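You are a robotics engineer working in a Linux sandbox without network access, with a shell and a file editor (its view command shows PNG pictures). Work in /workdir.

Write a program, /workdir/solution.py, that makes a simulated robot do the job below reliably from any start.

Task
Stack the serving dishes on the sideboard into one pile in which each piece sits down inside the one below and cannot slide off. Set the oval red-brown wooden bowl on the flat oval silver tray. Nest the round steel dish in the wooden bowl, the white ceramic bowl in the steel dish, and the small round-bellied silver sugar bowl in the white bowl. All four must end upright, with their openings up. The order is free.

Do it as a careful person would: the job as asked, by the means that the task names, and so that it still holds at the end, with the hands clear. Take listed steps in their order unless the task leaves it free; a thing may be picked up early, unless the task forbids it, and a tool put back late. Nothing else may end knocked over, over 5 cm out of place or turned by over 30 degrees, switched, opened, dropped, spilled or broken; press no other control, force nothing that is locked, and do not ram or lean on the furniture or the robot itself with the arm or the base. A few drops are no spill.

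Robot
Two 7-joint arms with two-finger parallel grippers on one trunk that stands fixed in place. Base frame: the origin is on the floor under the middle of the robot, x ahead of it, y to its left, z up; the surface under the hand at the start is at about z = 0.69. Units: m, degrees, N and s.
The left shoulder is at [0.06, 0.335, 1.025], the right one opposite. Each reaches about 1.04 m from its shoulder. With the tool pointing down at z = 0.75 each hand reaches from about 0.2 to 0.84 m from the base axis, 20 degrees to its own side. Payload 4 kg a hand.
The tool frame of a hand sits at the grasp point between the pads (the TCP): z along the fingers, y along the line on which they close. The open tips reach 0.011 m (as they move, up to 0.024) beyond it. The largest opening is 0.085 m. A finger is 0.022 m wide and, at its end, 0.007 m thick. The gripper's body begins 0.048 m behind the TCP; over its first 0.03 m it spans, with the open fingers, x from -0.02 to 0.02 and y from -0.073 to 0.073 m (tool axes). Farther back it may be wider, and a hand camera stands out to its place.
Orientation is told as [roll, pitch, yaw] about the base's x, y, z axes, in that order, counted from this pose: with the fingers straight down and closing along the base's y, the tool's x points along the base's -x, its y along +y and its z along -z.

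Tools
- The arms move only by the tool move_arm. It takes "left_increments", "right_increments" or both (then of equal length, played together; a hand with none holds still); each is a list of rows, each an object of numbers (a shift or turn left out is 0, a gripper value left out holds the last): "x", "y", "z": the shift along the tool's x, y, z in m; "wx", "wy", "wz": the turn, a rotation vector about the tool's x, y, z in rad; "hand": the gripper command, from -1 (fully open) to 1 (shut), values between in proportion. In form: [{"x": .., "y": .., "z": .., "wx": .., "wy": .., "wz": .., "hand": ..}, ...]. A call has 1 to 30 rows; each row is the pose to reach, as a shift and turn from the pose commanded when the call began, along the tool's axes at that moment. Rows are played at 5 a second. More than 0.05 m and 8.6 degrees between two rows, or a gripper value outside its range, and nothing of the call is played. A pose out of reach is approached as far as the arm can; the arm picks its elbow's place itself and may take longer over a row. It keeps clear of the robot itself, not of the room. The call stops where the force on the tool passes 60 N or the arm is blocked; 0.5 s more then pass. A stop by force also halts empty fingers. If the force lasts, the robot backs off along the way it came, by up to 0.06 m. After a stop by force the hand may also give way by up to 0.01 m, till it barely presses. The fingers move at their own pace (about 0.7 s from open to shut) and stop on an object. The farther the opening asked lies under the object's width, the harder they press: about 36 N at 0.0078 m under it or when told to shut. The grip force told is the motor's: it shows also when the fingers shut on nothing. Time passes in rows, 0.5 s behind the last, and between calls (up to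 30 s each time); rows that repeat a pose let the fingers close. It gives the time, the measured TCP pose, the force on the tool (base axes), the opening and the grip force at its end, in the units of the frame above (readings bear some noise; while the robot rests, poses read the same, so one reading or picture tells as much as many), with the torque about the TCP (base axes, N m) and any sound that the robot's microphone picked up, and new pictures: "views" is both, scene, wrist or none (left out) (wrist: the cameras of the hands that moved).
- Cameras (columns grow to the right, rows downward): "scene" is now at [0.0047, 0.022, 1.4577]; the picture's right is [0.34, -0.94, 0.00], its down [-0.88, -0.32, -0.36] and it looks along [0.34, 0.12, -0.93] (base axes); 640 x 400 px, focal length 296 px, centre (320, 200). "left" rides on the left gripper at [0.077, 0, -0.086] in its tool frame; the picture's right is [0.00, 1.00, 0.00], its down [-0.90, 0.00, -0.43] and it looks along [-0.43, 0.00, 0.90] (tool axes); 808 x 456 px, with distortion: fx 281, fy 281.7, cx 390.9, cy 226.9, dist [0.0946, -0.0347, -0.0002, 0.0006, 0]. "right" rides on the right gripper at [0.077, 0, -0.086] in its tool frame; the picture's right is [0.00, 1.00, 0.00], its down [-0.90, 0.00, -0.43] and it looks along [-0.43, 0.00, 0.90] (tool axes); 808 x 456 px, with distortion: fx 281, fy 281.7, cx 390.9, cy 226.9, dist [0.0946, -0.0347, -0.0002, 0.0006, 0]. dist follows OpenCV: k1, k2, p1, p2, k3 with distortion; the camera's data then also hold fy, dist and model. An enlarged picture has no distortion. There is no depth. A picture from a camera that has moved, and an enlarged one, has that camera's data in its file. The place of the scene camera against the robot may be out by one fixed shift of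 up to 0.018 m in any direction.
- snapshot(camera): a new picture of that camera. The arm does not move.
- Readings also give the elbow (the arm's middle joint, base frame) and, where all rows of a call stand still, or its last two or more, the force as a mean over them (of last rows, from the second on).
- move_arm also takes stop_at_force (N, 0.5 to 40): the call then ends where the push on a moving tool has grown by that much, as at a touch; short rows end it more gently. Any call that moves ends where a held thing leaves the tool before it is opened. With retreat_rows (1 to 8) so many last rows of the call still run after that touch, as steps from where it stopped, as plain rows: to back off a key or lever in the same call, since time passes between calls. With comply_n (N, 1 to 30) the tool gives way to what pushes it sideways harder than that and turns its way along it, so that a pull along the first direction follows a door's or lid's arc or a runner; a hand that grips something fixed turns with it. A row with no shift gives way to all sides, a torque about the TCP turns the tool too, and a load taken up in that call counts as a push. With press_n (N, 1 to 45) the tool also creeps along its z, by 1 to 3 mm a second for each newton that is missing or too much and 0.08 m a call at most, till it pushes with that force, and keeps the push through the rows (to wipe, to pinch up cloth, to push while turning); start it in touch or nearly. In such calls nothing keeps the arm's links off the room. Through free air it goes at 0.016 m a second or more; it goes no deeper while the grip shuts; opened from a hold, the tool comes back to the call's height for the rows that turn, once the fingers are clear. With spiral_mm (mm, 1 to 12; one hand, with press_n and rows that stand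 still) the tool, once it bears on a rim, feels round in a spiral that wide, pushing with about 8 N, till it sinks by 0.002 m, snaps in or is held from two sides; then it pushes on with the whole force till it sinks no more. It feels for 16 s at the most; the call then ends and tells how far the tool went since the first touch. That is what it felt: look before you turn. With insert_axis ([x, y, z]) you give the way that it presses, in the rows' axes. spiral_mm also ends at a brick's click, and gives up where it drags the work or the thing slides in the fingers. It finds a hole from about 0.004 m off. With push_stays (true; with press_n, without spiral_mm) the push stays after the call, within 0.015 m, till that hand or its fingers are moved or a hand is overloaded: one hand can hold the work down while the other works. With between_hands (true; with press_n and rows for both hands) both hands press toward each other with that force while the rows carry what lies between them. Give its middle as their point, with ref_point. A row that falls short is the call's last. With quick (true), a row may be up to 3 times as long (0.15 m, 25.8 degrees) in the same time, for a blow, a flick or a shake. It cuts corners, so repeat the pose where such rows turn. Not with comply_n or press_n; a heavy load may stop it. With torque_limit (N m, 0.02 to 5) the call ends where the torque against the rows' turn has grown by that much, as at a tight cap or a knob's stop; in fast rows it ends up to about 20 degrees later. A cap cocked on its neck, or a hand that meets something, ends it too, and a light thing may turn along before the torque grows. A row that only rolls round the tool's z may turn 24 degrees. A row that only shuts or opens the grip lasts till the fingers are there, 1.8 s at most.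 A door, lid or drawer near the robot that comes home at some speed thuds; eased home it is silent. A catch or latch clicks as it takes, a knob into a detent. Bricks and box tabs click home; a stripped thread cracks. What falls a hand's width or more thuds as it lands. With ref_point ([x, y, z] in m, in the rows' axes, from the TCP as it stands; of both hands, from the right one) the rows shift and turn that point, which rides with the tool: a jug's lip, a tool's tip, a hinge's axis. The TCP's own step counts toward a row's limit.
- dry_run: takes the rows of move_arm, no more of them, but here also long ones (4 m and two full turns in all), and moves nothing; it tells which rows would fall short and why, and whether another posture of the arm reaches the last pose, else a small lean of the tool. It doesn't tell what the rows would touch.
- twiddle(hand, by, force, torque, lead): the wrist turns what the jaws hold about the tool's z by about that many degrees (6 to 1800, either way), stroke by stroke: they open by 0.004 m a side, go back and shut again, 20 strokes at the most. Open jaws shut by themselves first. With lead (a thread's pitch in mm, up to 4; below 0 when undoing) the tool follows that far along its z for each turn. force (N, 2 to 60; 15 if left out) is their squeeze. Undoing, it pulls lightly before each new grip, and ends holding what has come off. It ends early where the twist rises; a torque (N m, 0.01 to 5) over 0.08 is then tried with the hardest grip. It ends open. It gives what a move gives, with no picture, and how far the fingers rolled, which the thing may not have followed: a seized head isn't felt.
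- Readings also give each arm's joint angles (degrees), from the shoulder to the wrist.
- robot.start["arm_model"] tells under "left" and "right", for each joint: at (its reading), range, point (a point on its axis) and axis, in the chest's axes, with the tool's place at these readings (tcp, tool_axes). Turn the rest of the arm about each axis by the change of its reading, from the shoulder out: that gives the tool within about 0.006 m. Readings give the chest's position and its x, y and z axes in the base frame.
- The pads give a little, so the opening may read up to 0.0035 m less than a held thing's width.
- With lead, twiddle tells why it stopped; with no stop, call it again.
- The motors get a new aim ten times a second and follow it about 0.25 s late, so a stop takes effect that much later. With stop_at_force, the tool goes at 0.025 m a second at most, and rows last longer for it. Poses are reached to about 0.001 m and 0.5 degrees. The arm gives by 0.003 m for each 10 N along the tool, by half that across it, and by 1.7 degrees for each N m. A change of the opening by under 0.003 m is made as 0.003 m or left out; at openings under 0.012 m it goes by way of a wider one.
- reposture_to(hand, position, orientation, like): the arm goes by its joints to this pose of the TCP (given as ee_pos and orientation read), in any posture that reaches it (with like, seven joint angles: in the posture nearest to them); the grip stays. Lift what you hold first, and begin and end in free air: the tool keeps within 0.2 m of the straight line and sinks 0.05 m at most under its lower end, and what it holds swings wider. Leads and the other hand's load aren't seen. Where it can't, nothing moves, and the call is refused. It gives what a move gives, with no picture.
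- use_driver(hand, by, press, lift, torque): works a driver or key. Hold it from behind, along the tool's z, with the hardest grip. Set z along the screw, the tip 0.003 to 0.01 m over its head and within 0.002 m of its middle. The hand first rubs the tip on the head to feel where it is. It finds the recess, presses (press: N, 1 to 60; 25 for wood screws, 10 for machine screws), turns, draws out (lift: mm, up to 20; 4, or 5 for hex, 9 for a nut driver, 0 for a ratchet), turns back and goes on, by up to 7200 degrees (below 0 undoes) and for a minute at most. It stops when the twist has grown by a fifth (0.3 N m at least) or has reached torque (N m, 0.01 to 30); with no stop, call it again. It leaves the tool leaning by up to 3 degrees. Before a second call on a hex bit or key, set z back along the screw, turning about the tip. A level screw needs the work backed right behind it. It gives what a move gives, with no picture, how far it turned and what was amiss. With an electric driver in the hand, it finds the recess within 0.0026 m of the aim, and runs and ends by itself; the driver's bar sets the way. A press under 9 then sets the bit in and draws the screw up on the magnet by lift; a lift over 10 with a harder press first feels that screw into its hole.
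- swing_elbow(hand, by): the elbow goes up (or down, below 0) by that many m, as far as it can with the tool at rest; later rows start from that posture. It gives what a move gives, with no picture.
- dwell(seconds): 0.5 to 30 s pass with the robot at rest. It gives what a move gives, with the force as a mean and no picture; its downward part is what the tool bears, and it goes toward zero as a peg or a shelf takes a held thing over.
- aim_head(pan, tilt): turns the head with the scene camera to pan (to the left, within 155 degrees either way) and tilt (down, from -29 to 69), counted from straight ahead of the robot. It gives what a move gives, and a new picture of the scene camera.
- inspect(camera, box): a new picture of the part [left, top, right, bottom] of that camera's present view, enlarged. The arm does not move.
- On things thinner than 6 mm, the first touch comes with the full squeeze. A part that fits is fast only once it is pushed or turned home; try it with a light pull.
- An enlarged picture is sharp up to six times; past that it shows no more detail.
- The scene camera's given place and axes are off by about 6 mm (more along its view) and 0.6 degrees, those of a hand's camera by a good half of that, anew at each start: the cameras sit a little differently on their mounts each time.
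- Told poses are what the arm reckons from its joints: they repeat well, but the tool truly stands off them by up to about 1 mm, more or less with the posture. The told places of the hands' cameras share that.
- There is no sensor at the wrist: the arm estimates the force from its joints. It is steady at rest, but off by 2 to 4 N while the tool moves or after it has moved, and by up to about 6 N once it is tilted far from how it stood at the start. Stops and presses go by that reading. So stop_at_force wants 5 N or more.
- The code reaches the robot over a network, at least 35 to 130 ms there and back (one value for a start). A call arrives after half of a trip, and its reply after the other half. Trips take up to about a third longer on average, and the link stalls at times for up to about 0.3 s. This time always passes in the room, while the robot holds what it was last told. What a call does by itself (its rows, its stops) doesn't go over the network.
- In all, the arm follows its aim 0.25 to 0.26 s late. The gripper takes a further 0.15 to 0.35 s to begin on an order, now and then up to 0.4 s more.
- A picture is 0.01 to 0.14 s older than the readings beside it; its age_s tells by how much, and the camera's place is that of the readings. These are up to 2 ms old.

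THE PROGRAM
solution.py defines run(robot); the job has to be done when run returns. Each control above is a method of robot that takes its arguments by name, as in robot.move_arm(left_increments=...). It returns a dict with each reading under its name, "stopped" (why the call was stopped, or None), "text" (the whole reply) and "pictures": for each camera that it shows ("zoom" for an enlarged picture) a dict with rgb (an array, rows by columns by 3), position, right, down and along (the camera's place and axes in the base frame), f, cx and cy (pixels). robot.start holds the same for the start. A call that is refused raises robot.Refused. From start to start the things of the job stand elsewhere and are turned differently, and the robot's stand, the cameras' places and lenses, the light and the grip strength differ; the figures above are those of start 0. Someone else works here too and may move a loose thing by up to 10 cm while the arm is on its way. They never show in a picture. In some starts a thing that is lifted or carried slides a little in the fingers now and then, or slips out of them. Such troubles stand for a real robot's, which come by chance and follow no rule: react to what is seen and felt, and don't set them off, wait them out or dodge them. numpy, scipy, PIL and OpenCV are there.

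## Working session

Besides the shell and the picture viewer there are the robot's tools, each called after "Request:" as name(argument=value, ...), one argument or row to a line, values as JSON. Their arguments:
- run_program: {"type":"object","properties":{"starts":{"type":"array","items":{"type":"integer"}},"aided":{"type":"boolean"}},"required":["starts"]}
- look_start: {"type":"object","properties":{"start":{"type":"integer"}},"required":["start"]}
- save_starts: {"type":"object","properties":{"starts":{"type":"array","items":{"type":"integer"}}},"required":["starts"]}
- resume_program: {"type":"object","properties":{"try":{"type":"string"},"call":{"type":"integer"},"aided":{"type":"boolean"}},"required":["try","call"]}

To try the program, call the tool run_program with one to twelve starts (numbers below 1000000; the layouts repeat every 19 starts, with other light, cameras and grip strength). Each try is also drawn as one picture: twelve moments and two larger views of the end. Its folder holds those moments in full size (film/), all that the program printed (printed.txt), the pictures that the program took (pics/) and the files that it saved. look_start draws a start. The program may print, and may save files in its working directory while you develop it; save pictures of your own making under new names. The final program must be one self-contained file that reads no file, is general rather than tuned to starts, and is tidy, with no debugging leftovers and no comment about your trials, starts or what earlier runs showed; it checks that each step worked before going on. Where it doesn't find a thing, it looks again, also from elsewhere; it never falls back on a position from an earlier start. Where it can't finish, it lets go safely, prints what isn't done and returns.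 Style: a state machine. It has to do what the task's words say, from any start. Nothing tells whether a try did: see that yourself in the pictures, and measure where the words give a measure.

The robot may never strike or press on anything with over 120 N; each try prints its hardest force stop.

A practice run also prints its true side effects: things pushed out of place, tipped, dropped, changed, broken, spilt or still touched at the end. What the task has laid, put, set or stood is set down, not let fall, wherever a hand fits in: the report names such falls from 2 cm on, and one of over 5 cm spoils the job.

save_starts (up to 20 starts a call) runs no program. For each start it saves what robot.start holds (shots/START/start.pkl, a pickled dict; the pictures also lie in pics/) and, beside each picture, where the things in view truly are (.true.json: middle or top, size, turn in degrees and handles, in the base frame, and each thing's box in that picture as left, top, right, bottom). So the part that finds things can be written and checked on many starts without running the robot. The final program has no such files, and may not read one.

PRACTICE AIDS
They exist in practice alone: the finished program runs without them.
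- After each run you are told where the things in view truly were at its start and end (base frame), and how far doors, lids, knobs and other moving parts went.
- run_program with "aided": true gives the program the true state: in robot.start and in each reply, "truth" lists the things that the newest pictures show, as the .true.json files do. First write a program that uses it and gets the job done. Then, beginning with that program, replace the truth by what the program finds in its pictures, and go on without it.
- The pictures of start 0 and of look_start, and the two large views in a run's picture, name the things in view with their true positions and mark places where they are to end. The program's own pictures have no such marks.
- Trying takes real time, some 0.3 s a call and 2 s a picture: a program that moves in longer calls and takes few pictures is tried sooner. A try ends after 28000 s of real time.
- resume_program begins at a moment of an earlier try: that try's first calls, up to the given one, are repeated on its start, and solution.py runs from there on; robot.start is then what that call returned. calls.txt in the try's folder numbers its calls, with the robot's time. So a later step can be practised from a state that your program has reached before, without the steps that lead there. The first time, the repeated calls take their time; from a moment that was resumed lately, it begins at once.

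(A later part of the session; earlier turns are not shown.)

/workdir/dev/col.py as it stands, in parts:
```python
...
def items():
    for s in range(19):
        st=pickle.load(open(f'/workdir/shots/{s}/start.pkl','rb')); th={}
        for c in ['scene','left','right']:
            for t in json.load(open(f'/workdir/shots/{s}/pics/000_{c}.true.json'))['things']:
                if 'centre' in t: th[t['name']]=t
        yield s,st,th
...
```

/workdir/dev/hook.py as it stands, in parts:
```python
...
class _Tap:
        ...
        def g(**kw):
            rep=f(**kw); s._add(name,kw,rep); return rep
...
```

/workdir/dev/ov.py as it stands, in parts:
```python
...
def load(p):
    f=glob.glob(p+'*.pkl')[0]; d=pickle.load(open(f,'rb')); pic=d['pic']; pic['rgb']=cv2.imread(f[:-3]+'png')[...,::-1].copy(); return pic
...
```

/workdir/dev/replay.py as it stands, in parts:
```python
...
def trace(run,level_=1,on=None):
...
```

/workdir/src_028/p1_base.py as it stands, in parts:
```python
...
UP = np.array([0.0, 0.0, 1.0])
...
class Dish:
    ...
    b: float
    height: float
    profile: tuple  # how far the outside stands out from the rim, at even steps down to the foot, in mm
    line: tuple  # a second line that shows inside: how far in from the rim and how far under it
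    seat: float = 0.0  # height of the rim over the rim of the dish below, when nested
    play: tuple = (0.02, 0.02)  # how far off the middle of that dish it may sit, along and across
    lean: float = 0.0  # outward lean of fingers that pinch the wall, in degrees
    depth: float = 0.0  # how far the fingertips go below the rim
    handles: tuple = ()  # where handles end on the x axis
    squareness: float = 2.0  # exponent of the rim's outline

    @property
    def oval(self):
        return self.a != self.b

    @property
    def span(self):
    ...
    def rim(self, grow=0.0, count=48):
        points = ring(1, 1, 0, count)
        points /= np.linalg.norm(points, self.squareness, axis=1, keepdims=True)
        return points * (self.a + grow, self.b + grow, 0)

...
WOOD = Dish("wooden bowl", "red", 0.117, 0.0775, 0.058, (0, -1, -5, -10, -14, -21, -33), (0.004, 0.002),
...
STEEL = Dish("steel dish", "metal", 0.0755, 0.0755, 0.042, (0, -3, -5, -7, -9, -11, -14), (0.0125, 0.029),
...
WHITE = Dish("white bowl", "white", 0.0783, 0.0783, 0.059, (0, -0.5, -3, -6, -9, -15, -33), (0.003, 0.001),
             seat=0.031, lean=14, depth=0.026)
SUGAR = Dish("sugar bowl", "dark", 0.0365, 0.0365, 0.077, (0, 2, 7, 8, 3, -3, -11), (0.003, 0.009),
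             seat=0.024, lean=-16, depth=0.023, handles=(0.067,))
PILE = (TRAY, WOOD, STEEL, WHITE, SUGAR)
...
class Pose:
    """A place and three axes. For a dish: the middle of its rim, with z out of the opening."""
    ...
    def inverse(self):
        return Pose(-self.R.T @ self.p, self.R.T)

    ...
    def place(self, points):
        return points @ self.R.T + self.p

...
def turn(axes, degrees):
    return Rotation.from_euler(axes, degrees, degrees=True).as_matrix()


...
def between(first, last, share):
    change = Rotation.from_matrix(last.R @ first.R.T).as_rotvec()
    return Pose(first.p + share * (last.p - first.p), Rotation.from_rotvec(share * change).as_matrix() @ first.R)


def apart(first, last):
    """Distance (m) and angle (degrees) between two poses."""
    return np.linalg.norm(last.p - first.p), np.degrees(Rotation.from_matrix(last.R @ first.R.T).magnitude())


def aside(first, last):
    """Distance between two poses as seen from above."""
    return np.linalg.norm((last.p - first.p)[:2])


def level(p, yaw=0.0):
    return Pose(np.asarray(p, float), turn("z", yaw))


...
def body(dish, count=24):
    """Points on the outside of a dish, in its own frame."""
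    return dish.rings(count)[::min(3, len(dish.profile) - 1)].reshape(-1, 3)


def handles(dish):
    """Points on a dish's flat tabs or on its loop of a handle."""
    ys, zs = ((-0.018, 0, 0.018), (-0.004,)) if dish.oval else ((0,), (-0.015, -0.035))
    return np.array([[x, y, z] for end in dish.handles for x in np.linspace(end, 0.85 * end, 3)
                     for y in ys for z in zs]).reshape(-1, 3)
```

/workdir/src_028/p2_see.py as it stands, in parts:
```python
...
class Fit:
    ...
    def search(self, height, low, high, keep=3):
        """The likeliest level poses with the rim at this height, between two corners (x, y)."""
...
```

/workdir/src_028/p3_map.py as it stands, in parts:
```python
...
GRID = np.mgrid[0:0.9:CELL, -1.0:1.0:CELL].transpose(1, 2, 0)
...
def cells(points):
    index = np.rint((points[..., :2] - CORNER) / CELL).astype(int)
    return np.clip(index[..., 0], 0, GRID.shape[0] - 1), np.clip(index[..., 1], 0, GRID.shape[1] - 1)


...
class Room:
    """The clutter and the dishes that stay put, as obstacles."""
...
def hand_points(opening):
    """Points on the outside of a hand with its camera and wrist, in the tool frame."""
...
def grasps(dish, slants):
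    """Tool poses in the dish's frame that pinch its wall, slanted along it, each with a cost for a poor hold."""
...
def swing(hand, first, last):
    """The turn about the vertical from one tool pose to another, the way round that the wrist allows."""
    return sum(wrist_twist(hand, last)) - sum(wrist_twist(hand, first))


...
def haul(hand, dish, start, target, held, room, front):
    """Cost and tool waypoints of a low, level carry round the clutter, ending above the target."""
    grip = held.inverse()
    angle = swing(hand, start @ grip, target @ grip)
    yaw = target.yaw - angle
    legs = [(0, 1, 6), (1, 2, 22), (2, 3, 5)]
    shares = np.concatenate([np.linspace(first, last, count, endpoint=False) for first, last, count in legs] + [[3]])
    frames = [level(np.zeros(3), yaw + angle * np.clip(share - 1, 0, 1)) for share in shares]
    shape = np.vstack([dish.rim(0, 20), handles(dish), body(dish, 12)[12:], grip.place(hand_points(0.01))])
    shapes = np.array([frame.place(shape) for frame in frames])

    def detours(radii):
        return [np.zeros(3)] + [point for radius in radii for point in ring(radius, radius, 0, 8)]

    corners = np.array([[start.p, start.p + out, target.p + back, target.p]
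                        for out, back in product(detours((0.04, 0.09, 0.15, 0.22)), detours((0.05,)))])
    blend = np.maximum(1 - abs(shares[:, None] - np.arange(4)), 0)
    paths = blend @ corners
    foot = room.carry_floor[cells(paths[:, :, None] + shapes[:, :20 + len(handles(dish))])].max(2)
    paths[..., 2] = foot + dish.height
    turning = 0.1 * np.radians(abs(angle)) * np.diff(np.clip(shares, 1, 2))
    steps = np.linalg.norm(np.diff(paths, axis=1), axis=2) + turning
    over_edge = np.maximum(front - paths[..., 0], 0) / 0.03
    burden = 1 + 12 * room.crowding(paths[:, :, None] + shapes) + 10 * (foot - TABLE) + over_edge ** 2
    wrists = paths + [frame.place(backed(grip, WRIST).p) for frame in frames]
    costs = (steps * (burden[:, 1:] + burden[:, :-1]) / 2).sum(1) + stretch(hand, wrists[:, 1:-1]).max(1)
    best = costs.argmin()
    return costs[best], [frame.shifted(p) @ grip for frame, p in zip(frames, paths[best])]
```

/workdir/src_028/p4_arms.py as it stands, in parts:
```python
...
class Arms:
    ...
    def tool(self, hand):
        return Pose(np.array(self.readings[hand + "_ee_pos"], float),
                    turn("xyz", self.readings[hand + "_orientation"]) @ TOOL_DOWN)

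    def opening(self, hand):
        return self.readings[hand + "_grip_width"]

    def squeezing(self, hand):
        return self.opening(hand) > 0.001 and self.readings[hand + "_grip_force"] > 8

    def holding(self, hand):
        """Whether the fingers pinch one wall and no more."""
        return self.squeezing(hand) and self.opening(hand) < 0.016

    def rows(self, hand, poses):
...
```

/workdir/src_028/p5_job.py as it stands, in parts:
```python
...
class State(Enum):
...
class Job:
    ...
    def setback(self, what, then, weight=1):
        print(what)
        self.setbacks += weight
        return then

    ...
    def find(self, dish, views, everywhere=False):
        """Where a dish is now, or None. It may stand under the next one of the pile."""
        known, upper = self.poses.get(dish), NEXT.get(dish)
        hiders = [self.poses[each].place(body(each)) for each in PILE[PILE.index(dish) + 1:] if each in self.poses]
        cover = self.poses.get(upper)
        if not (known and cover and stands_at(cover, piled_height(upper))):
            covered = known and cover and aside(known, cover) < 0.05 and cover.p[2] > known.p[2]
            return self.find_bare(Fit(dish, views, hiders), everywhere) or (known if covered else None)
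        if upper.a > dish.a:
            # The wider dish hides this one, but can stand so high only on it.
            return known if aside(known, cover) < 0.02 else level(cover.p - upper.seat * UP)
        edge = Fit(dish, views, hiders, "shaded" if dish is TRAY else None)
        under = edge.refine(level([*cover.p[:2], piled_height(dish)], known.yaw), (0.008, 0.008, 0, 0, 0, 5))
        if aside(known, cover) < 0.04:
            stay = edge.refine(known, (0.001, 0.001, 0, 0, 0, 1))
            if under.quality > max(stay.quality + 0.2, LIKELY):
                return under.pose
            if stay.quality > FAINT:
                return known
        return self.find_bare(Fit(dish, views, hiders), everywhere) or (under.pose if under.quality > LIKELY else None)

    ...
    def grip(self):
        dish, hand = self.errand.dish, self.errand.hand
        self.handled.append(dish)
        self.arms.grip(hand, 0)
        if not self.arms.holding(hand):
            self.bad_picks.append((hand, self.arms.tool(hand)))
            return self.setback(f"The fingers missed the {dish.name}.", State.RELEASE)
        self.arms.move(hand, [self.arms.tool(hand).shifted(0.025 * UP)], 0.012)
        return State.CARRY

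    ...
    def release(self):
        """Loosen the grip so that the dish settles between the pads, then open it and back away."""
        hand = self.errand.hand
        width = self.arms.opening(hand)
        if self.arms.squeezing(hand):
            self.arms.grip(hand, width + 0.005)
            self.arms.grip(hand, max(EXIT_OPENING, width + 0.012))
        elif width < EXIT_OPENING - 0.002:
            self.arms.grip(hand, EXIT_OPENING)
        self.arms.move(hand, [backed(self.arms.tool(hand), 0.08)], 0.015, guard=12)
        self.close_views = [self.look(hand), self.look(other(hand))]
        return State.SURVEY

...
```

```bash
cd /workdir && python3 - <<'E'
import glob,re,collections,pickle,numpy as np
W=collections.defaultdict(list)
for f in sorted(glob.glob('runs/0[12]*/trace.txt')):
    d=None
    for l in open(f):
        m=re.search(r'(left|right) (\w+)->',l)
        if m: d=m[2]
        m=re.search(r'GRIP .*w(0\.\d+) Fz',l)
        if m and d: W[d].append((float(m[1])*1000,f[5:16]))
for d,v in W.items():
    v.sort(); print(d,len(v),'median %.1f'%v[len(v)//2][0],[('%.1f'%a,b) for a,b in v[-6:]])
O=[]
for f in sorted(glob.glob('runs/01[23789]*/log.pkl')+glob.glob('runs/028*/log.pkl')):
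    log=pickle.load(open(f,'rb')); t={}
    for n,kw,rep in log: t.update({x['name']:x for x in rep.get('truth') or [] if 'centre' in x})
    w=t['wooden bowl']; a=np.radians(w['yaw']); R=np.array([[np.cos(a),np.sin(a)],[-np.sin(a),np.cos(a)]])
    O.append([*(R@np.subtract(t['steel parts dish']['centre'],w['centre'])[:2]),*(R@np.subtract(t['water bowl']['centre'],w['centre'])[:2]),t['water bowl']['centre'][2]-.76])
O=np.array(O)*1000; print(len(O)); print(np.percentile(abs(O[:,:4]),[50,90,100],axis=0).round(1), O[:,4].min(),O[:,4].max())
E
```

```text
wood 76 median 5.9 [('6.5', '028_start61'), ('6.5', '028_start62'), ('6.5', '029_start52'), ('6.7', '012_start24'), ('6.7', '013_start34'), ('8.0', '020_start45')]
steel 81 median 3.6 [('5.3', '029_start48'), ('5.3', '029_start48'), ('5.3', '029_start48'), ('5.3', '029_start51'), ('22.7', '020_start45'), ('23.5', '029_start49')]
white 91 median 3.5 [('5.6', '018_start42'), ('5.6', '019_start42'), ('5.6', '020_start41'), ('5.6', '029_start46'), ('5.7', '020_start44'), ('9.5', '029_start52')]
sugar 79 median 9.9 [('10.1', '018_start46'), ('10.1', '028_start60'), ('10.1', '029_start46'), ('10.1', '029_start46'), ('10.6', '025_start43'), ('10.8', '026_start50')]
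42
[[2.  0.1 1.5 0.2]
 [3.  1.  3.  1. ]
 [5.  1.1 4.  1.1]] -1.0000000000000009 5.000000000000004
```

```bash
cd /workdir && python3 - <<'E'
def sub(f,a,b):
    s=open(f).read(); assert a in s,a; open(f,'w').write(s.replace(a,b))
sub('src/p1_base.py','''    handles: tuple = ()''','''    wall: float = 0.008  # the most that the fingers' opening reads on its wall
    handles: tuple = ()''')
sub('src/p1_base.py',"lean=20, depth=0.027,","lean=20, depth=0.027, wall=0.0095,")
sub('src/p1_base.py',"lean=-16, depth=0.023,","lean=-16, depth=0.023, wall=0.016,")
sub('src/p1_base.py',"play=(0.028, 0.02), lean=19","play=(0.014, 0.012), lean=19")
sub('src/p4_arms.py','''    def squeezing(self, hand):
        return self.opening(hand) > 0.001 and self.readings[hand + "_grip_force"] > 8

    def holding(self, hand):
        """Whether the fingers pinch one wall and no more."""
        return self.squeezing(hand) and self.opening(hand) < 0.016
''','''    def holding(self, hand):
        return self.opening(hand) > 0.001 and self.readings[hand + "_grip_force"] > 8
''')
sub('src/p5_job.py',"self.arms.squeezing(hand)","self.arms.holding(hand)")
sub('src/p5_job.py','''        if not self.arms.holding(hand):
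            self.bad_picks.append((hand, self.arms.tool(hand)))
            return self.setback(f"The fingers missed the {dish.name}.", State.RELEASE)
''','''        if not self.arms.holding(hand) or self.arms.opening(hand) > dish.wall:
            self.bad_picks.append((hand, self.arms.tool(hand)))
            return self.setback(f"The fingers didn't get the {dish.name} alone.", State.RELEASE)
''')
sub('src/p5_job.py','''            return known if aside(known, cover) < 0.02 else level(cover.p - upper.seat * UP)
''','''            return level(cover.p - upper.seat * UP)
''')
sub('src/p3_map.py','''    """Cost and tool waypoints of a low, level carry round the clutter, ending above the target."""
    grip = held.inverse()
    angle = swing(hand, start @ grip, target @ grip)
    yaw = target.yaw - angle
    legs = [(0, 1, 6), (1, 2, 22), (2, 3, 5)]
    shares = np.concatenate([np.linspace(first, last, count, endpoint=False) for first, last, count in legs] + [[3]])
    frames = [level(np.zeros(3), yaw + angle * np.clip(share - 1, 0, 1)) for share in shares]
    shape = np.vstack([dish.rim(0, 20), handles(dish), body(dish, 12)[12:], grip.place(hand_points(0.01))])
    shapes = np.array([frame.place(shape) for frame in frames])
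''','''    """Cost and tool waypoints of a low carry round the clutter, ending level above the target."""
    grip = held.inverse()
    angle = swing(hand, start @ grip, target @ grip)
    legs = [(0, 1, 6), (1, 2, 22), (2, 3, 5)]  # away, across while turning, and in
    shares = np.concatenate([np.linspace(first, last, count, endpoint=False) for first, last, count in legs] + [[3]])
    turned, unswung = np.clip(shares - 1, 0, 1), level(start.p, target.yaw - angle)
    frames = [Pose(np.zeros(3), turn("z", share * angle) @ between(start, unswung, share).R) for share in turned]
    outline, bottom = np.vstack([dish.rim(0, 20), handles(dish)]), body(dish, 12)[12:]
    shapes = np.array([frame.place(np.vstack([outline, bottom, grip.place(hand_points(0.01))])) for frame in frames])
''')
sub('src/p3_map.py','''    foot = room.carry_floor[cells(paths[:, :, None] + shapes[:, :20 + len(handles(dish))])].max(2)
    paths[..., 2] = foot + dish.height
    turning = 0.1 * np.radians(abs(angle)) * np.diff(np.clip(shares, 1, 2))
''','''    foot = room.carry_floor[cells(paths[:, :, None] + shapes[:, :len(outline)])].max(2)
    paths[..., 2] = foot - shapes[:, :len(outline) + len(bottom), 2].min(1)
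    turning = 0.1 * np.radians(abs(angle) + start.tilt) * np.diff(turned)
''')
E
grep -n "wall" src/p3_map.py | head; dev/build.sh; cat > dev/t1.py <<'E'
exec(open('/workdir/dev/common.py').read())
room=Room(np.zeros(GRID.shape[:2],np.float32),{WHITE:level((.38,.17,.79))})
for tilt in (0,10,60):
    st=Pose(np.array([.4,.38,.78]),turn('x',tilt)@turn('z',30)); g=list(grasps(SUGAR,(0,)))[8][0]
    c,r=haul('left',SUGAR,st,level((.4,.33,.767),70),g.inverse(),room,.32); P=[t@g.inverse() for t in r]
    print(round(c,2),[(round(p.p[2],3),round(p.tilt),round(p.yaw)) for p in P[::5]],np.round(apart(P[0],st),3),np.round(apart(P[-1],level((.4,.33,.767),70)),3))
E
python3 dev/t1.py
```

```text
51:        self.heights = walls = cv2.morphologyEx(clutter, cv2.MORPH_CLOSE, np.ones((27, 27), np.uint8))
56:            walls = np.maximum(walls, (mask & (distance_to(~mask) <= 2 * CELL)) * top)
59:        self.gaps = np.array([distance_to(walls > height) - distance_to(walls <= height) for height in LEVELS])
100:    """Tool poses in the dish's frame that pinch its wall, slanted along it, each with a cost for a poor hold."""
101:    wall = dish.rim(-0.002, 24)
102:    for (point, normal), flip, slant in product(zip(wall, outward(wall)), (0, 180), slants):
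1382 solution.py
0.24 [(np.float64(0.82), 0, 30), (np.float64(0.82), 0, 30), (np.float64(0.82), 0, 37), (np.float64(0.82), 0, 46), (np.float64(0.82), 0, 55), (np.float64(0.82), 0, 65), (np.float64(0.84), 0, 70)] [0.04 0.  ] [0.103 0.   ]
0.27 [(np.float64(0.823), 10, 30), (np.float64(0.823), 10, 30), (np.float64(0.823), 8, 37), (np.float64(0.822), 6, 46), (np.float64(0.821), 4, 55), (np.float64(0.821), 1, 65), (np.float64(0.84), 0, 70)] [0.043 0.   ] [0.103 0.   ]
0.97 [(np.float64(0.788), 60, 30), (np.float64(0.788), 60, 30), (np.float64(0.803), 49, 38), (np.float64(0.82), 35, 47), (np.float64(0.834), 22, 56), (np.float64(0.838), 8, 65), (np.float64(0.85), 0, 70)] [0.008 0.   ] [0.103 0.   ]
```

```bash
cd /workdir && ls && wc -l src/*.py && cat dev/build.sh && awk 'length>120' src/*.py && diff -r src src_028
```

```text
data
dev
pics
runs
shots
solution.py
src
src_010
src_012
src_017
src_019
src_027
src_028
start0
  157 src/p1_base.py
  392 src/p2_see.py
  182 src/p3_map.py
   69 src/p4_arms.py
  490 src/p5_job.py
 1290 total
#!/bin/bash
cd /workdir; cat src/p[1-5]_*.py > solution.py; [ "$1" = final ] || cat dev/hook.py >> solution.py; [ "$1" = fault ] && cat dev/fault.py >> solution.py; python3 -c "import ast;ast.parse(open('/workdir/solution.py').read())"; wc -l solution.py
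diff -r src/p1_base.py src_028/p1_base.py
40d39
<     wall: float = 0.008  # the most that the fingers' opening reads on its wall
65c64
<             seat=0.050, play=(0.028, 0.013), lean=20, depth=0.027, wall=0.0095, handles=(0.143, -0.143))
---
>             seat=0.050, play=(0.028, 0.013), lean=20, depth=0.027, handles=(0.143, -0.143))
67c66
<              seat=0.008, play=(0.014, 0.012), lean=19, depth=0.024)
---
>              seat=0.008, play=(0.028, 0.02), lean=19, depth=0.024)
71c70
<              seat=0.024, lean=-16, depth=0.023, wall=0.016, handles=(0.067,))
---
>              seat=0.024, lean=-16, depth=0.023, handles=(0.067,))
diff -r src/p3_map.py src_028/p3_map.py
156c156
<     """Cost and tool waypoints of a low carry round the clutter, ending level above the target."""
---
>     """Cost and tool waypoints of a low, level carry round the clutter, ending above the target."""
159c159,160
<     legs = [(0, 1, 6), (1, 2, 22), (2, 3, 5)]  # away, across while turning, and in
---
>     yaw = target.yaw - angle
>     legs = [(0, 1, 6), (1, 2, 22), (2, 3, 5)]
161,164c162,164
<     turned, unswung = np.clip(shares - 1, 0, 1), level(start.p, target.yaw - angle)
<     frames = [Pose(np.zeros(3), turn("z", share * angle) @ between(start, unswung, share).R) for share in turned]
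<     outline, bottom = np.vstack([dish.rim(0, 20), handles(dish)]), body(dish, 12)[12:]
<     shapes = np.array([frame.place(np.vstack([outline, bottom, grip.place(hand_points(0.01))])) for frame in frames])
---
>     frames = [level(np.zeros(3), yaw + angle * np.clip(share - 1, 0, 1)) for share in shares]
>     shape = np.vstack([dish.rim(0, 20), handles(dish), body(dish, 12)[12:], grip.place(hand_points(0.01))])
>     shapes = np.array([frame.place(shape) for frame in frames])
173,175c173,175
<     foot = room.carry_floor[cells(paths[:, :, None] + shapes[:, :len(outline)])].max(2)
<     paths[..., 2] = foot - shapes[:, :len(outline) + len(bottom), 2].min(1)
<     turning = 0.1 * np.radians(abs(angle) + start.tilt) * np.diff(turned)
---
>     foot = room.carry_floor[cells(paths[:, :, None] + shapes[:, :20 + len(handles(dish))])].max(2)
>     paths[..., 2] = foot + dish.height
>     turning = 0.1 * np.radians(abs(angle)) * np.diff(np.clip(shares, 1, 2))
diff -r src/p4_arms.py src_028/p4_arms.py
35c35
<     def holding(self, hand):
---
>     def squeezing(self, hand):
36a37,40
> 
>     def holding(self, hand):
>         """Whether the fingers pinch one wall and no more."""
>         return self.squeezing(hand) and self.opening(hand) < 0.016
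diff -r src/p5_job.py src_028/p5_job.py
195c195
<             return level(cover.p - upper.seat * UP)
---
>             return known if aside(known, cover) < 0.02 else level(cover.p - upper.seat * UP)
402c402
<         if not self.arms.holding(hand) or self.arms.opening(hand) > dish.wall:
---
>         if not self.arms.holding(hand):
404c404
<             return self.setback(f"The fingers didn't get the {dish.name} alone.", State.RELEASE)
---
>             return self.setback(f"The fingers missed the {dish.name}.", State.RELEASE)
473c473
<         if self.arms.holding(hand):
---
>         if self.arms.squeezing(hand):
```

```bash
cd /workdir && cat src/p1_base.py src/p2_see.py
```

```text
"""Stack the serving dishes: tray, wooden bowl, steel dish, white bowl, sugar bowl.

The hand cameras find each dish by fitting its rim to the pictures. A state machine then
builds the pile from the bottom up, one dish at a time, and checks every step.
"""
from copy import copy
from dataclasses import dataclass
from enum import Enum, auto
from itertools import combinations, product

import cv2
import numpy as np
from scipy.spatial.transform import Rotation

TABLE = 0.69
UP = np.array([0.0, 0.0, 1.0])
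TOOL_DOWN = np.diag([-1.0, 1.0, -1.0])
SIDE = {"left": 1.0, "right": -1.0}
FULL_OPENING, ENTRY_OPENING, EXIT_OPENING = 0.085, 0.036, 0.022
TIP = 0.024  # shut fingertips beyond the TCP
WRIST = 0.31  # middle of the wrist behind the TCP
LYING = 35  # tilt from which a dish counts as fallen over


# ---------------------------------------------------------------- dishes and poses

@dataclass(frozen=True)
class Dish:
    name: str
    colour: str
    a: float  # outer half axes of the rim
    b: float
    height: float
    profile: tuple  # how far the outside stands out from the rim, at even steps down to the foot, in mm
    line: tuple  # a second line that shows inside: how far in from the rim and how far under it
    seat: float = 0.0  # height of the rim over the rim of the dish below, when nested
    play: tuple = (0.02, 0.02)  # how far off the middle of that dish it may sit, along and across
    lean: float = 0.0  # outward lean of fingers that pinch the wall, in degrees
    depth: float = 0.0  # how far the fingertips go below the rim
    wall: float = 0.008  # the most that the fingers' opening reads on its wall
    handles: tuple = ()  # where handles end on the x axis
    squareness: float = 2.0  # exponent of the rim's outline

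    @property
    def oval(self):
        return self.a != self.b

    @property
    def span(self):
        return max([self.a, *self.handles])

    def rim(self, grow=0.0, count=48):
        points = ring(1, 1, 0, count)
        points /= np.linalg.norm(points, self.squareness, axis=1, keepdims=True)
        return points * (self.a + grow, self.b + grow, 0)

    def rings(self, count):
        """The outside of the dish as rings from the rim down."""
        depths = np.linspace(0, self.height, len(self.profile))
        return np.array([self.rim(grow / 1000, count) - depth * UP for grow, depth in zip(self.profile, depths)])


TRAY = Dish("silver tray", "metal", 0.138, 0.0683, 0.011, (0, -6), (0.001, 0.001), squareness=2.7)
WOOD = Dish("wooden bowl", "red", 0.117, 0.0775, 0.058, (0, -1, -5, -10, -14, -21, -33), (0.004, 0.002),
            seat=0.050, play=(0.028, 0.013), lean=20, depth=0.027, wall=0.0095, handles=(0.143, -0.143))
STEEL = Dish("steel dish", "metal", 0.0755, 0.0755, 0.042, (0, -3, -5, -7, -9, -11, -14), (0.0125, 0.029),
             seat=0.008, play=(0.014, 0.012), lean=19, depth=0.024)
WHITE = Dish("white bowl", "white", 0.0783, 0.0783, 0.059, (0, -0.5, -3, -6, -9, -15, -33), (0.003, 0.001),
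             seat=0.031, lean=14, depth=0.026)
SUGAR = Dish("sugar bowl", "dark", 0.0365, 0.0365, 0.077, (0, 2, 7, 8, 3, -3, -11), (0.003, 0.009),
             seat=0.024, lean=-16, depth=0.023, wall=0.016, handles=(0.067,))
PILE = (TRAY, WOOD, STEEL, WHITE, SUGAR)
NEXT = dict(zip(PILE, PILE[1:]))


@dataclass(frozen=True)
class Pose:
    """A place and three axes. For a dish: the middle of its rim, with z out of the opening."""
    p: np.ndarray
    R: np.ndarray

    def __matmul__(self, other):
        return Pose(self.p + self.R @ other.p, self.R @ other.R)

    def inverse(self):
        return Pose(-self.R.T @ self.p, self.R.T)

    def shifted(self, by):
        return Pose(self.p + by, self.R)

    def place(self, points):
        return points @ self.R.T + self.p

    @property
    def yaw(self):
        return np.degrees(np.arctan2(self.R[1, 0] - self.R[0, 1], self.R[0, 0] + self.R[1, 1]))

    @property
    def tilt(self):
        return np.degrees(np.arccos(np.clip(self.R[2, 2], -1, 1)))


def other(hand):
    return "left" if hand == "right" else "right"


def turn(axes, degrees):
    return Rotation.from_euler(axes, degrees, degrees=True).as_matrix()


def wrapped(degrees, period=360):
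    return (degrees + period / 2) % period - period / 2


def between(first, last, share):
    change = Rotation.from_matrix(last.R @ first.R.T).as_rotvec()
    return Pose(first.p + share * (last.p - first.p), Rotation.from_rotvec(share * change).as_matrix() @ first.R)


def apart(first, last):
    """Distance (m) and angle (degrees) between two poses."""
    return np.linalg.norm(last.p - first.p), np.degrees(Rotation.from_matrix(last.R @ first.R.T).magnitude())


def aside(first, last):
    """Distance between two poses as seen from above."""
    return np.linalg.norm((last.p - first.p)[:2])


def level(p, yaw=0.0):
    return Pose(np.asarray(p, float), turn("z", yaw))


def ring(a, b, z=0.0, count=48):
    t = np.linspace(0, 2 * np.pi, count, endpoint=False)
    return np.c_[a * np.cos(t), b * np.sin(t), np.full(count, z)]


def unit(vectors):
    return vectors / np.linalg.norm(vectors, axis=-1, keepdims=True)


def outward(outline):
    """Unit normals of a level, closed outline."""
    return unit(np.cross(np.roll(outline, -1, 0) - np.roll(outline, 1, 0), UP))


def body(dish, count=24):
    """Points on the outside of a dish, in its own frame."""
    return dish.rings(count)[::min(3, len(dish.profile) - 1)].reshape(-1, 3)


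def handles(dish):
    """Points on a dish's flat tabs or on its loop of a handle."""
    ys, zs = ((-0.018, 0, 0.018), (-0.004,)) if dish.oval else ((0,), (-0.015, -0.035))
    return np.array([[x, y, z] for end in dish.handles for x in np.linspace(end, 0.85 * end, 3)
                     for y in ys for z in zs]).reshape(-1, 3)


# ---------------------------------------------------------------- seeing

SURE, LIKELY, FAINT = 1.12, 0.8, 0.52  # qualities of a sighting

# Straight edges on one half of the open hand that its camera sees, end to end, in the tool frame
HAND_EDGES = np.reshape([
    11.5, 43.7, 4.8, 11.5, 43.7, -27.6,      -10.7, 42.7, 5.1, -10.7, 42.6, -26.7,
    11.4, 48.9, 4.8, 11.4, 49.0, -27.2,      6.8, 42.5, 9.6, -5.3, 42.6, 9.8,
    11.5, 43.8, -27.7, 11.4, 48.4, -27.8,    7.4, 44.3, -27.8, 7.4, 48.0, -27.5,
    13.9, 33.4, -45.2, 13.9, 26.0, -53.9,    12.4, 1.2, -52.4, 12.4, 7.7, -50.7,
    12.4, 8.2, -50.7, 12.4, 15.0, -50.7,     12.3, 14.8, -50.8, 12.4, 14.8, -53.0], (-1, 2, 3)) / 1000


def ramp(value, zero, one):
    return np.clip((value - zero) / (one - zero), 0, 1)


def packed(image):
    """An image with values from -1 to 1, in one byte each."""
    return np.rint(127 * np.clip(image, -1, 1) + 128).astype(np.uint8)


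def unpacked(image):
    return (image.astype(np.float32) - 128) / 127


def sample(image, pixels):
    """The values of a packed image at some pixels; zero outside it."""
    return unpacked(cv2.remap(image, pixels, None, cv2.INTER_LINEAR, borderValue=(128, 128, 128)))


def colour_classes(log):
    """How well each pixel of a logarithmic picture fits each colour, from 0 to 1."""
    r, g, b = cv2.split(cv2.GaussianBlur(log, (0, 0), 1.0))
    red, yellow = r - g, g - b
    table = ramp(yellow, 0.55, 0.8) * ramp(red, 0.62, 0.52)
    table_light = float(np.average(g, weights=table * np.exp(2 * g) + 1))
    return {"shaded": 1 - table,
            "red": ramp(red, 0.38, 0.52) * ramp(red - yellow, -0.35, -0.1),
            "metal": ramp(yellow, 0.8, 0.6) * ramp(red, 0.42, 0.3) * ramp(g, 2.9, 3.4),
            "white": ramp(red + yellow, 0.5, 0.3) * ramp(g, 4.3, 4.8),
            "dark": ramp(g - table_light, -0.3, -0.65)}


def edge_field(log, blur):
    """Edge direction as a double angle; its length is near 1 on the crest of an edge."""
    smooth = cv2.GaussianBlur(log, (0, 0), blur)
    gx, gy = (cv2.Scharr(smooth, -1, *order, scale=1 / 32) for order in ((1, 0), (0, 1)))
    xx, yy, xy = ((first * second).sum(2) for first, second in ((gx, gx), (gy, gy), (gx, gy)))
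    strength = np.sqrt(xx + yy) + 1e-6
    crest = cv2.dilate(strength, np.ones((5, 5), np.uint8)) + 0.03 / (1 + blur)
    return np.dstack([xx - yy, 2 * xy]) / (strength * crest)[..., None]


class View:
    """One picture of a hand camera, as packed images of its tones, colours, edges and of what no hand hides."""

    def __init__(self, picture, hidden_by):
        self.origin = np.array(picture["position"], float)
        self.axes = np.array([picture["right"], picture["down"], picture["along"]], float)
        self.focal = np.array([picture["f"], picture.get("fy", picture["f"])], np.float32)
        self.centre = np.array([picture["cx"], picture["cy"]], np.float32)
        self.dist = [float(k) for k in picture.get("dist", [0] * 5)]
        log = np.log(cv2.GaussianBlur(picture["rgb"].astype(np.float32), (0, 0), 0.7) + 12)
        self.tones = packed((log - 4.1) / 1.6)
        self.colours = {name: packed(image) for name, image in colour_classes(log).items()}
        self.edges = [packed(edge_field(log, blur)) for blur in (0.6, 2.0)]
        self.clear = packed(np.ones(log.shape[:2]))
        self.clear = self.clear_of(hidden_by, 6)

    def blurred(self):
        """The view with coarse edges alone, for a dish so near that small errors of its shape look large."""
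        view = copy(self)
        view.edges = [self.edges[1]] * 2
        return view

    def local(self, points):
        return (points - self.origin) @ self.axes.T

    def lens(self, local):
        """Pixels of points in the camera's axes; those that it can't see land far outside."""
        local = local.astype(np.float32)
        depth = np.maximum(local[..., 2], 1e-3)
        x, y = local[..., 0] / depth, local[..., 1] / depth
        k1, k2, p1, p2, k3 = self.dist
        r2 = np.minimum(x * x + y * y, 3.0)
        gain = 1 + r2 * (k1 + r2 * (k2 + r2 * k3))
        bent = np.stack([x * gain + 2 * p1 * x * y + p2 * (r2 + 2 * x * x),
                         y * gain + p1 * (r2 + 2 * y * y) + 2 * p2 * x * y], -1)
        return np.clip(bent * self.focal + self.centre, -4000, 4000)

    def project(self, points):
        return self.lens(self.local(points))

    def remount(self, mount):
        """Correct the camera's place by a shift and a turn along its own axes."""
        self.origin = self.origin + mount[:3] @ self.axes
        self.axes = Rotation.from_rotvec(mount[3:]).as_matrix().T @ self.axes

    def features(self):
        """Rays in the camera's axes, and descriptors, of distinct spots in the picture."""
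        grey = cv2.createCLAHE(2.0, (6, 4)).apply(self.tones.mean(2).astype(np.uint8))
        finder = cv2.SIFT_create(2000, contrastThreshold=0.02)
        spots, descriptors = finder.detectAndCompute(grey, self.clear - packed(0))
        if len(spots) < 2:
            return None
        bent = (np.array([spot.pt for spot in spots]) - 0.25 - self.centre) / self.focal
        flat = cv2.undistortPoints(bent[:, None], np.eye(3), np.array(self.dist))[:, 0]
        rays = np.c_[flat, np.ones(len(flat))]
        return rays / np.linalg.norm(rays, axis=1, keepdims=True), descriptors

    def clear_of(self, bodies, margin):
        """The clear part of the picture, less what some convex bodies cover."""
        covered = np.zeros_like(self.clear)
        for points in bodies:
            ahead = points[self.local(points)[:, 2] > 0.01]
            if len(ahead) > 2:
                cv2.fillConvexPoly(covered, cv2.convexHull(self.project(ahead).round().astype(np.int32)), 1)
        return np.where(cv2.dilate(covered, np.ones((2 * margin + 1,) * 2, np.uint8)), packed(0), self.clear)

    def bare_wood(self):
        """A packed image of where the sideboard's top shows."""
        wooden = (unpacked(self.colours["shaded"]) < 0.5) & (unpacked(self.clear) > 0)
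        green = unpacked(self.tones[..., 1])
        bright = green > (np.median(green[wooden]) - 0.28 if wooden.any() else 1)
        return cv2.erode(packed(wooden & bright), np.ones((5, 5), np.uint8))


def along_edge(field, pixels, ahead):
    """Near 1 where an edge of the picture runs from each pixel toward the one ahead of it."""
    dx, dy = np.moveaxis(ahead - pixels, -1, 0)
    value = sample(field, pixels)
    return (value[..., 0] * (dy * dy - dx * dx) - value[..., 1] * 2 * dx * dy) / (dx * dx + dy * dy + 1e-9)


def climb(merit, rounds, count):
    """The best six numbers near zero, by cross-entropy search; merit(tries, coarse) rates many at once."""
    rng = np.random.default_rng(0)
    mean, root = np.zeros(6), np.eye(6)
    for done in range(rounds):
        tries = mean + rng.standard_normal((count, 6)) @ root.T
        best = tries[np.argsort(-merit(tries, done < rounds // 3))[:count // 12]]
        root = np.linalg.cholesky((best - mean).T @ (best - mean) / len(best) + 1e-5 * np.eye(6))
        mean = best.mean(0)
    return mean


def mount_from_scene(views):
    """A camera's error on its mount and the doubt that is left: rays to the same spot from two views must meet."""
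    doubt = np.array([0.0025] * 3 + [0.005] * 3)
    found = [(view, *features) for view in views if (features := view.features())]
    pairs = []
    for (first, rays1, described1), (second, rays2, described2) in combinations(found, 2):
        matches = [(m.queryIdx, m.trainIdx) for m, runner_up in cv2.BFMatcher().knnMatch(described1, described2, k=2)
                   if m.distance < 0.8 * runner_up.distance]
        if matches:
            i, j = np.transpose(matches)
            pairs.append((first, second, rays1[i], rays2[j]))

    def misses(mount):
        R = Rotation.from_rotvec(mount[3:]).as_matrix()
        parts = [[]]
        for first, second, rays1, rays2 in pairs:
            base = second.origin - first.origin + mount[:3] @ (second.axes - first.axes)
            rays1, rays2 = rays1 @ R.T @ first.axes, rays2 @ R.T @ second.axes
            normal1, normal2 = np.cross(base, rays1), np.cross(base, rays2)
            parts.append((normal1 * rays2).sum(1) / np.sqrt((normal1 ** 2 + normal2 ** 2).sum(1)) * first.focal[0])
        return np.concatenate(parts)

    miss = misses(np.zeros(6))
    slope = np.stack([misses(step) - miss for step in np.diag(doubt)], 1)
    x = np.zeros(6)
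    for tolerance in np.geomspace(3, 0.6, 25):
        weight = np.exp(-0.5 * ((miss + slope @ x) / tolerance) ** 2) / (3 * tolerance ** 2)
        covariance = np.linalg.inv(slope.T @ (slope * weight[:, None]) + np.eye(6))
        x = -covariance @ slope.T @ (weight * miss)
    return x * doubt, doubt[:, None] * np.linalg.cholesky(covariance)


def mount_error(views, tool):
    """Sharpen that with the edges of the open hand, which stand still in the views; tool belongs to the last."""
    mount, doubt = mount_from_scene(views)
    ends = np.concatenate([HAND_EDGES, HAND_EDGES * (1, -1, 1)])
    points = views[-1].local(tool.place(np.linspace(ends[:, 0], ends[:, 1], 8)))
    fields = np.mean([view.edges for view in views], 0).round().astype(np.uint8)

    def merit(tries, coarse):
        mounts = mount + 3 * tries @ doubt.T
        seen = (points - mounts[:, None, None, :3]) @ Rotation.from_rotvec(mounts[:, 3:]).as_matrix()[:, None]
        pixels = views[-1].lens(seen)
        here, ahead = (part.reshape(len(tries), -1, 2) for part in (pixels[:, :-1], pixels[:, 1:]))
        return along_edge(fields[int(coarse)], here, ahead).mean(1) - 0.01 * (tries ** 2).sum(1)

    return mount + 3 * doubt @ climb(merit, 15, 1500)


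def box(xs, ys, zs):
    return np.array([[x, y, z] for x in xs for y in ys for z in zs])


def finger_parts(opening):
    """Convex parts of the hand that its own camera sees, in the tool frame."""
    half = opening / 2
    parts = [box((-0.02, 0.02), (-0.03, 0.03), (-0.1, -0.062))]
    for s in (1, -1):
        parts.append(box((-0.012, 0.012), (s * half, s * (half + 0.01)), (-0.03, TIP - 0.15 * opening)))
        parts.append(np.vstack([box((-0.016, 0.016), (s * half, s * (half + 0.027)), (-0.03,)),
                                box((-0.018, 0.018), (s * 0.4 * half, s * 0.065), (-0.07,))]))
    return parts


class Probe:
    """Reads one view along curves that are given in a dish's frame, for many poses of the dish at once."""

    def __init__(self, view, clear, p, R, coarse):
        self.view, self.clear, self.edges = view, clear, view.edges[coarse]
        self.origins, self.axes = view.local(p)[:, None], (view.axes @ R).transpose(0, 2, 1)
        self.eyes = ((view.origin - p)[:, None] @ R)[:, 0]

    def pixels(self, points):
        return self.view.lens(points @ self.axes + self.origins)

    def seen(self, pixels):
        return sample(self.clear, pixels).mean(1)

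    def on_edge(self, pixels, ahead):
        return (along_edge(self.edges, pixels, ahead) * sample(self.clear, pixels)).mean(1)

    def on_ring(self, pixels):
        return self.on_edge(pixels, pixels + np.roll(pixels, 1, 1) - np.roll(pixels, -1, 1))

    def coloured(self, colour, points):
        pixels = self.pixels(points)
        return ((sample(self.view.colours[colour], pixels) - 0.5) * sample(self.clear, pixels)).mean(1)

    def tone(self, pixels):
        """The mean brightness of the pixels that show."""
        clear = sample(self.clear, pixels)
        return (sample(self.view.tones, pixels).mean(2) * clear).sum(1) / (clear.sum(1) + 1)


def belly_cues(probe):
    """What one view says for the outline of the sugar bowl's belly, and how much of that shows."""
    half_axes, middle, circle = np.array([0.0448, 0.0448, 0.037]), -0.0365 * UP, ring(1, 1, 0, 40)
    sight = ((probe.eyes - middle) / half_axes)[:, None]
    sine = np.minimum(1 / np.linalg.norm(sight, axis=2, keepdims=True), 0.9)
    sight, across = unit(sight), unit(np.cross(sight, (0.001, 0, 1)))
    around_sight = circle[:, :1] * across + circle[:, 1:2] * np.cross(sight, across)
    pixels = probe.pixels(middle + half_axes * (sine * sight + np.sqrt(1 - sine ** 2) * around_sight))
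    return 1.35 * probe.on_ring(pixels), probe.seen(pixels)


def sugar_cues(probe):
    """The same for all of it, standing or lying: its belly, its foot, and its bright rim round the dark mouth."""
    evidence, seen = belly_cues(probe)
    rim, mouth, foot = (probe.pixels(ring(radius, radius, z, 40))
                        for radius, z in ((0.036, 0), (0.018, 0), (0.023, -0.0755)))
    facing = np.clip(unit(probe.eyes)[:, 2], 0, 0.7)
    contrast = (probe.tone(rim) - probe.tone(mouth)) * probe.seen(rim) * ramp(facing, 0.1, 0.35)
    return evidence + (0.63 + facing) * probe.on_ring(rim) + 0.45 * probe.on_ring(foot) + 0.72 * contrast, seen


def peaks(p, merit, keep, spacing):
    """The indices of the best few of some points that lie well apart as seen from above."""
    found = []
    for _ in range(keep):
        found.append(merit.argmax())
        merit = np.where(np.linalg.norm((p - p[found[-1]])[:, :2], axis=1) < spacing, -np.inf, merit)
    return found


class Fit:
    """Rates poses of one dish against some views, leaving out what other things hide."""

    def __init__(self, dish, views, hidden_by=(), colour=None, in_hand=False):
        self.dish, self.views, self.colour = dish, views, colour or dish.colour
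        self.cues = sugar_cues if dish is SUGAR and not in_hand else self.rim_cues
        self.clear = [view.clear_of(hidden_by, 2) for view in views]
        self.rings = dish.rings(40).astype(np.float32)
        self.normals = outward(self.rings[0])
        self.mouth = dish.rim(-0.01, 40)
        self.line = dish.rim(-dish.line[0], 40) - dish.line[1] * UP

    def silhouette(self, eyes):
        """For each eye, given in the dish's frame, the outermost point that it sees on each meridian."""
        out = (self.rings * self.normals).sum(2) - (eyes @ self.normals.T)[:, None]
        down = np.maximum(eyes[:, 2, None] - self.rings[:, 0, 2], 0.001)
        return self.rings[(out / down[..., None]).argmax(1), np.arange(len(self.normals))]

    def rim_cues(self, probe):
        """What one view says for a dish that opens upward: its outline, its rim and the colours within and without."""
        outline = self.silhouette(probe.eyes)
        pixels = probe.pixels(outline)
        evidence = 0.7 * probe.on_edge(pixels, probe.pixels(outline + 0.002 * np.cross(UP, self.normals)))
        evidence += 0.35 * (probe.on_ring(probe.pixels(self.rings[0])) + probe.on_ring(probe.pixels(self.line)))
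        for weight, points in ((0.7, self.mouth[::2]), (0.3, 0.5 * self.rings[0, ::5]),
                               (-0.5, (outline + 0.007 * self.normals)[:, 1::2])):
            evidence += weight * probe.coloured(self.colour, points)
        return evidence, probe.seen(pixels)

    def rate(self, cues, p, R, coarse):
        """Per pose, the evidence for it and the number of whole outlines that the views show."""
        return np.sum([cues(Probe(view, clear, p, R, coarse)) for view, clear in zip(self.views, self.clear)], 0)

    def refine(self, start, spread, frame=None, rounds=12, count=400):
        """Best pose near start; spread is the doubt about its shift (m) and turn (degrees) in a frame."""
        frame = frame or level(start.p)

        def poses(tries):
            steps = tries * spread
            R = Rotation.from_rotvec(steps[:, 3:] @ frame.R.T, degrees=True).as_matrix()
            return frame.place(steps[:, :3]) + R @ (start.p - frame.p), R @ start.R

        def merit(tries, coarse):
            evidence, seen = self.rate(self.cues, *poses(tries), coarse)
            return evidence / max(np.median(seen), 1) - 0.01 * (tries ** 2).sum(1)

        p, R = poses(climb(merit, rounds, count)[None])
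        evidence, seen = self.rate(self.cues, p, R, False)
        pose = Pose(p[0], R[0])
        if not self.dish.oval:
            pose = Pose(pose.p, pose.R @ turn("z", -(start.inverse() @ pose).yaw))
        return Sighting(pose, evidence[0] / max(seen[0], 0.3), seen[0])

    def face_handle(self, pose):
        """The pose turned so that its x axis lies along the handle, which stands out from what is beside it."""
        turned = [pose @ level(np.zeros(3), yaw) for yaw in range(0, 360, 3)]
        if pose.tilt > LYING:  # it has rolled till the handle is underneath
            return min(turned, key=lambda each: each.R[2, 0])
        spoke = np.array([[0.051, 0, -0.011], [0.057, 0, -0.012], [0.063, 0, -0.017], [0.065, 0, -0.025]])
        contrast, seen = 0, 0.5
        for view, clear in zip(self.views, self.clear):
            lines = [view.project(np.array([each.place(spoke + (0, side, 0)) for each in turned]))
                     for side in (0, -0.008, 0.008)]
            middle, left, right = (sample(view.tones, px) for px in lines)
            visible = np.min([sample(clear, px) for px in lines], 0)
            ridge = np.sqrt(np.maximum(((middle - left) * (middle - right)).sum(2), 0))
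            contrast += (np.minimum(ridge, 0.375) * visible).mean(1)
            seen += visible.mean(1)
        return turned[np.argmax(contrast / seen)]

    def search(self, height, low, high, keep=3):
        """The likeliest level poses with the rim at this height, between two corners (x, y)."""
        dish = self.dish
        step = dish.b / 8
        xy = np.mgrid[low[0]:high[0]:step, low[1]:high[1]:step].reshape(2, -1).T
        p = np.c_[xy, np.full(len(xy), height)]
        within, around = ring(0.75 * dish.b, 0.75 * dish.b, 0, 8), ring(dish.a + 0.02, dish.a + 0.02, 0, 8)
        tint, seen = np.zeros(len(p)), np.ones(len(p))
        for view, clear in zip(self.views, self.clear):
            colour = packed((unpacked(view.colours[self.colour]) - 0.5) * unpacked(clear))
            for part in np.array_split(np.arange(len(p)), 1 + len(p) // 20000):
                inner, outer = view.project(p[part, None] + within), view.project(p[part, None] + around)
                tint[part] += (sample(colour, inner) - 0.7 * sample(colour, outer)).mean(1)
                seen[part] += sample(clear, inner).mean(1)
        p = p[np.argsort(-tint / seen)[:1500]]
        yaws = np.arange(0, 180, 10) if dish.oval else [0]
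        ratings = [self.rate(self.cues, p, turn("z", yaw)[None], True) for yaw in yaws]
        merit = np.array([evidence / (seen + 0.5) for evidence, seen in ratings])
        return [level(p[i], yaws[merit[:, i].argmax()]) for i in peaks(p, merit.max(0), keep, 0.6 * dish.b)]

    def search_belly(self, low, high):
        """Level poses of the sugar bowl with the belly where it likely is, however the bowl lies."""
        grid = np.mgrid[low[0]:high[0]:0.006, low[1]:high[1]:0.006, 0:0.06:0.016]
        p = grid.reshape(3, -1).T + (TABLE + SUGAR.height) * UP
        parts = np.array_split(p, 1 + len(p) // 3000)
        evidence, seen = np.hstack([self.rate(belly_cues, part, np.eye(3)[None], True) for part in parts])
        return [level(p[i]) for i in peaks(p, evidence / (seen + 0.5), 6, 0.03)]

    def topple(self, upright):
        """The best pose of a dish that leans or lies about where an upright pose has it."""
        tilt, rise = (55, 0) if self.dish is SUGAR else (28, 0.012)
        down = self.dish.height / 2 * UP
        middle, spread = upright.p - down + rise * UP, np.repeat([0.007, 10], 3)
        starts = [Pose(middle, Rotation.from_rotvec(axis, degrees=True).as_matrix() @ upright.R) @ level(down)
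                  for axis in ring(tilt, tilt, 0, 12)]
        rough = [self.refine(start, spread, level(middle), rounds=9, count=200) for start in starts]
        return self.refine(max(rough, key=lambda each: each.support).pose, 0.4 * spread)


@dataclass(frozen=True)
class Sighting:
    pose: Pose
    quality: float
    seen: float

    @property
    def support(self):
        """Above zero where the views speak for the pose, below where they speak against it."""
        return (self.quality - LIKELY) * self.seen
```

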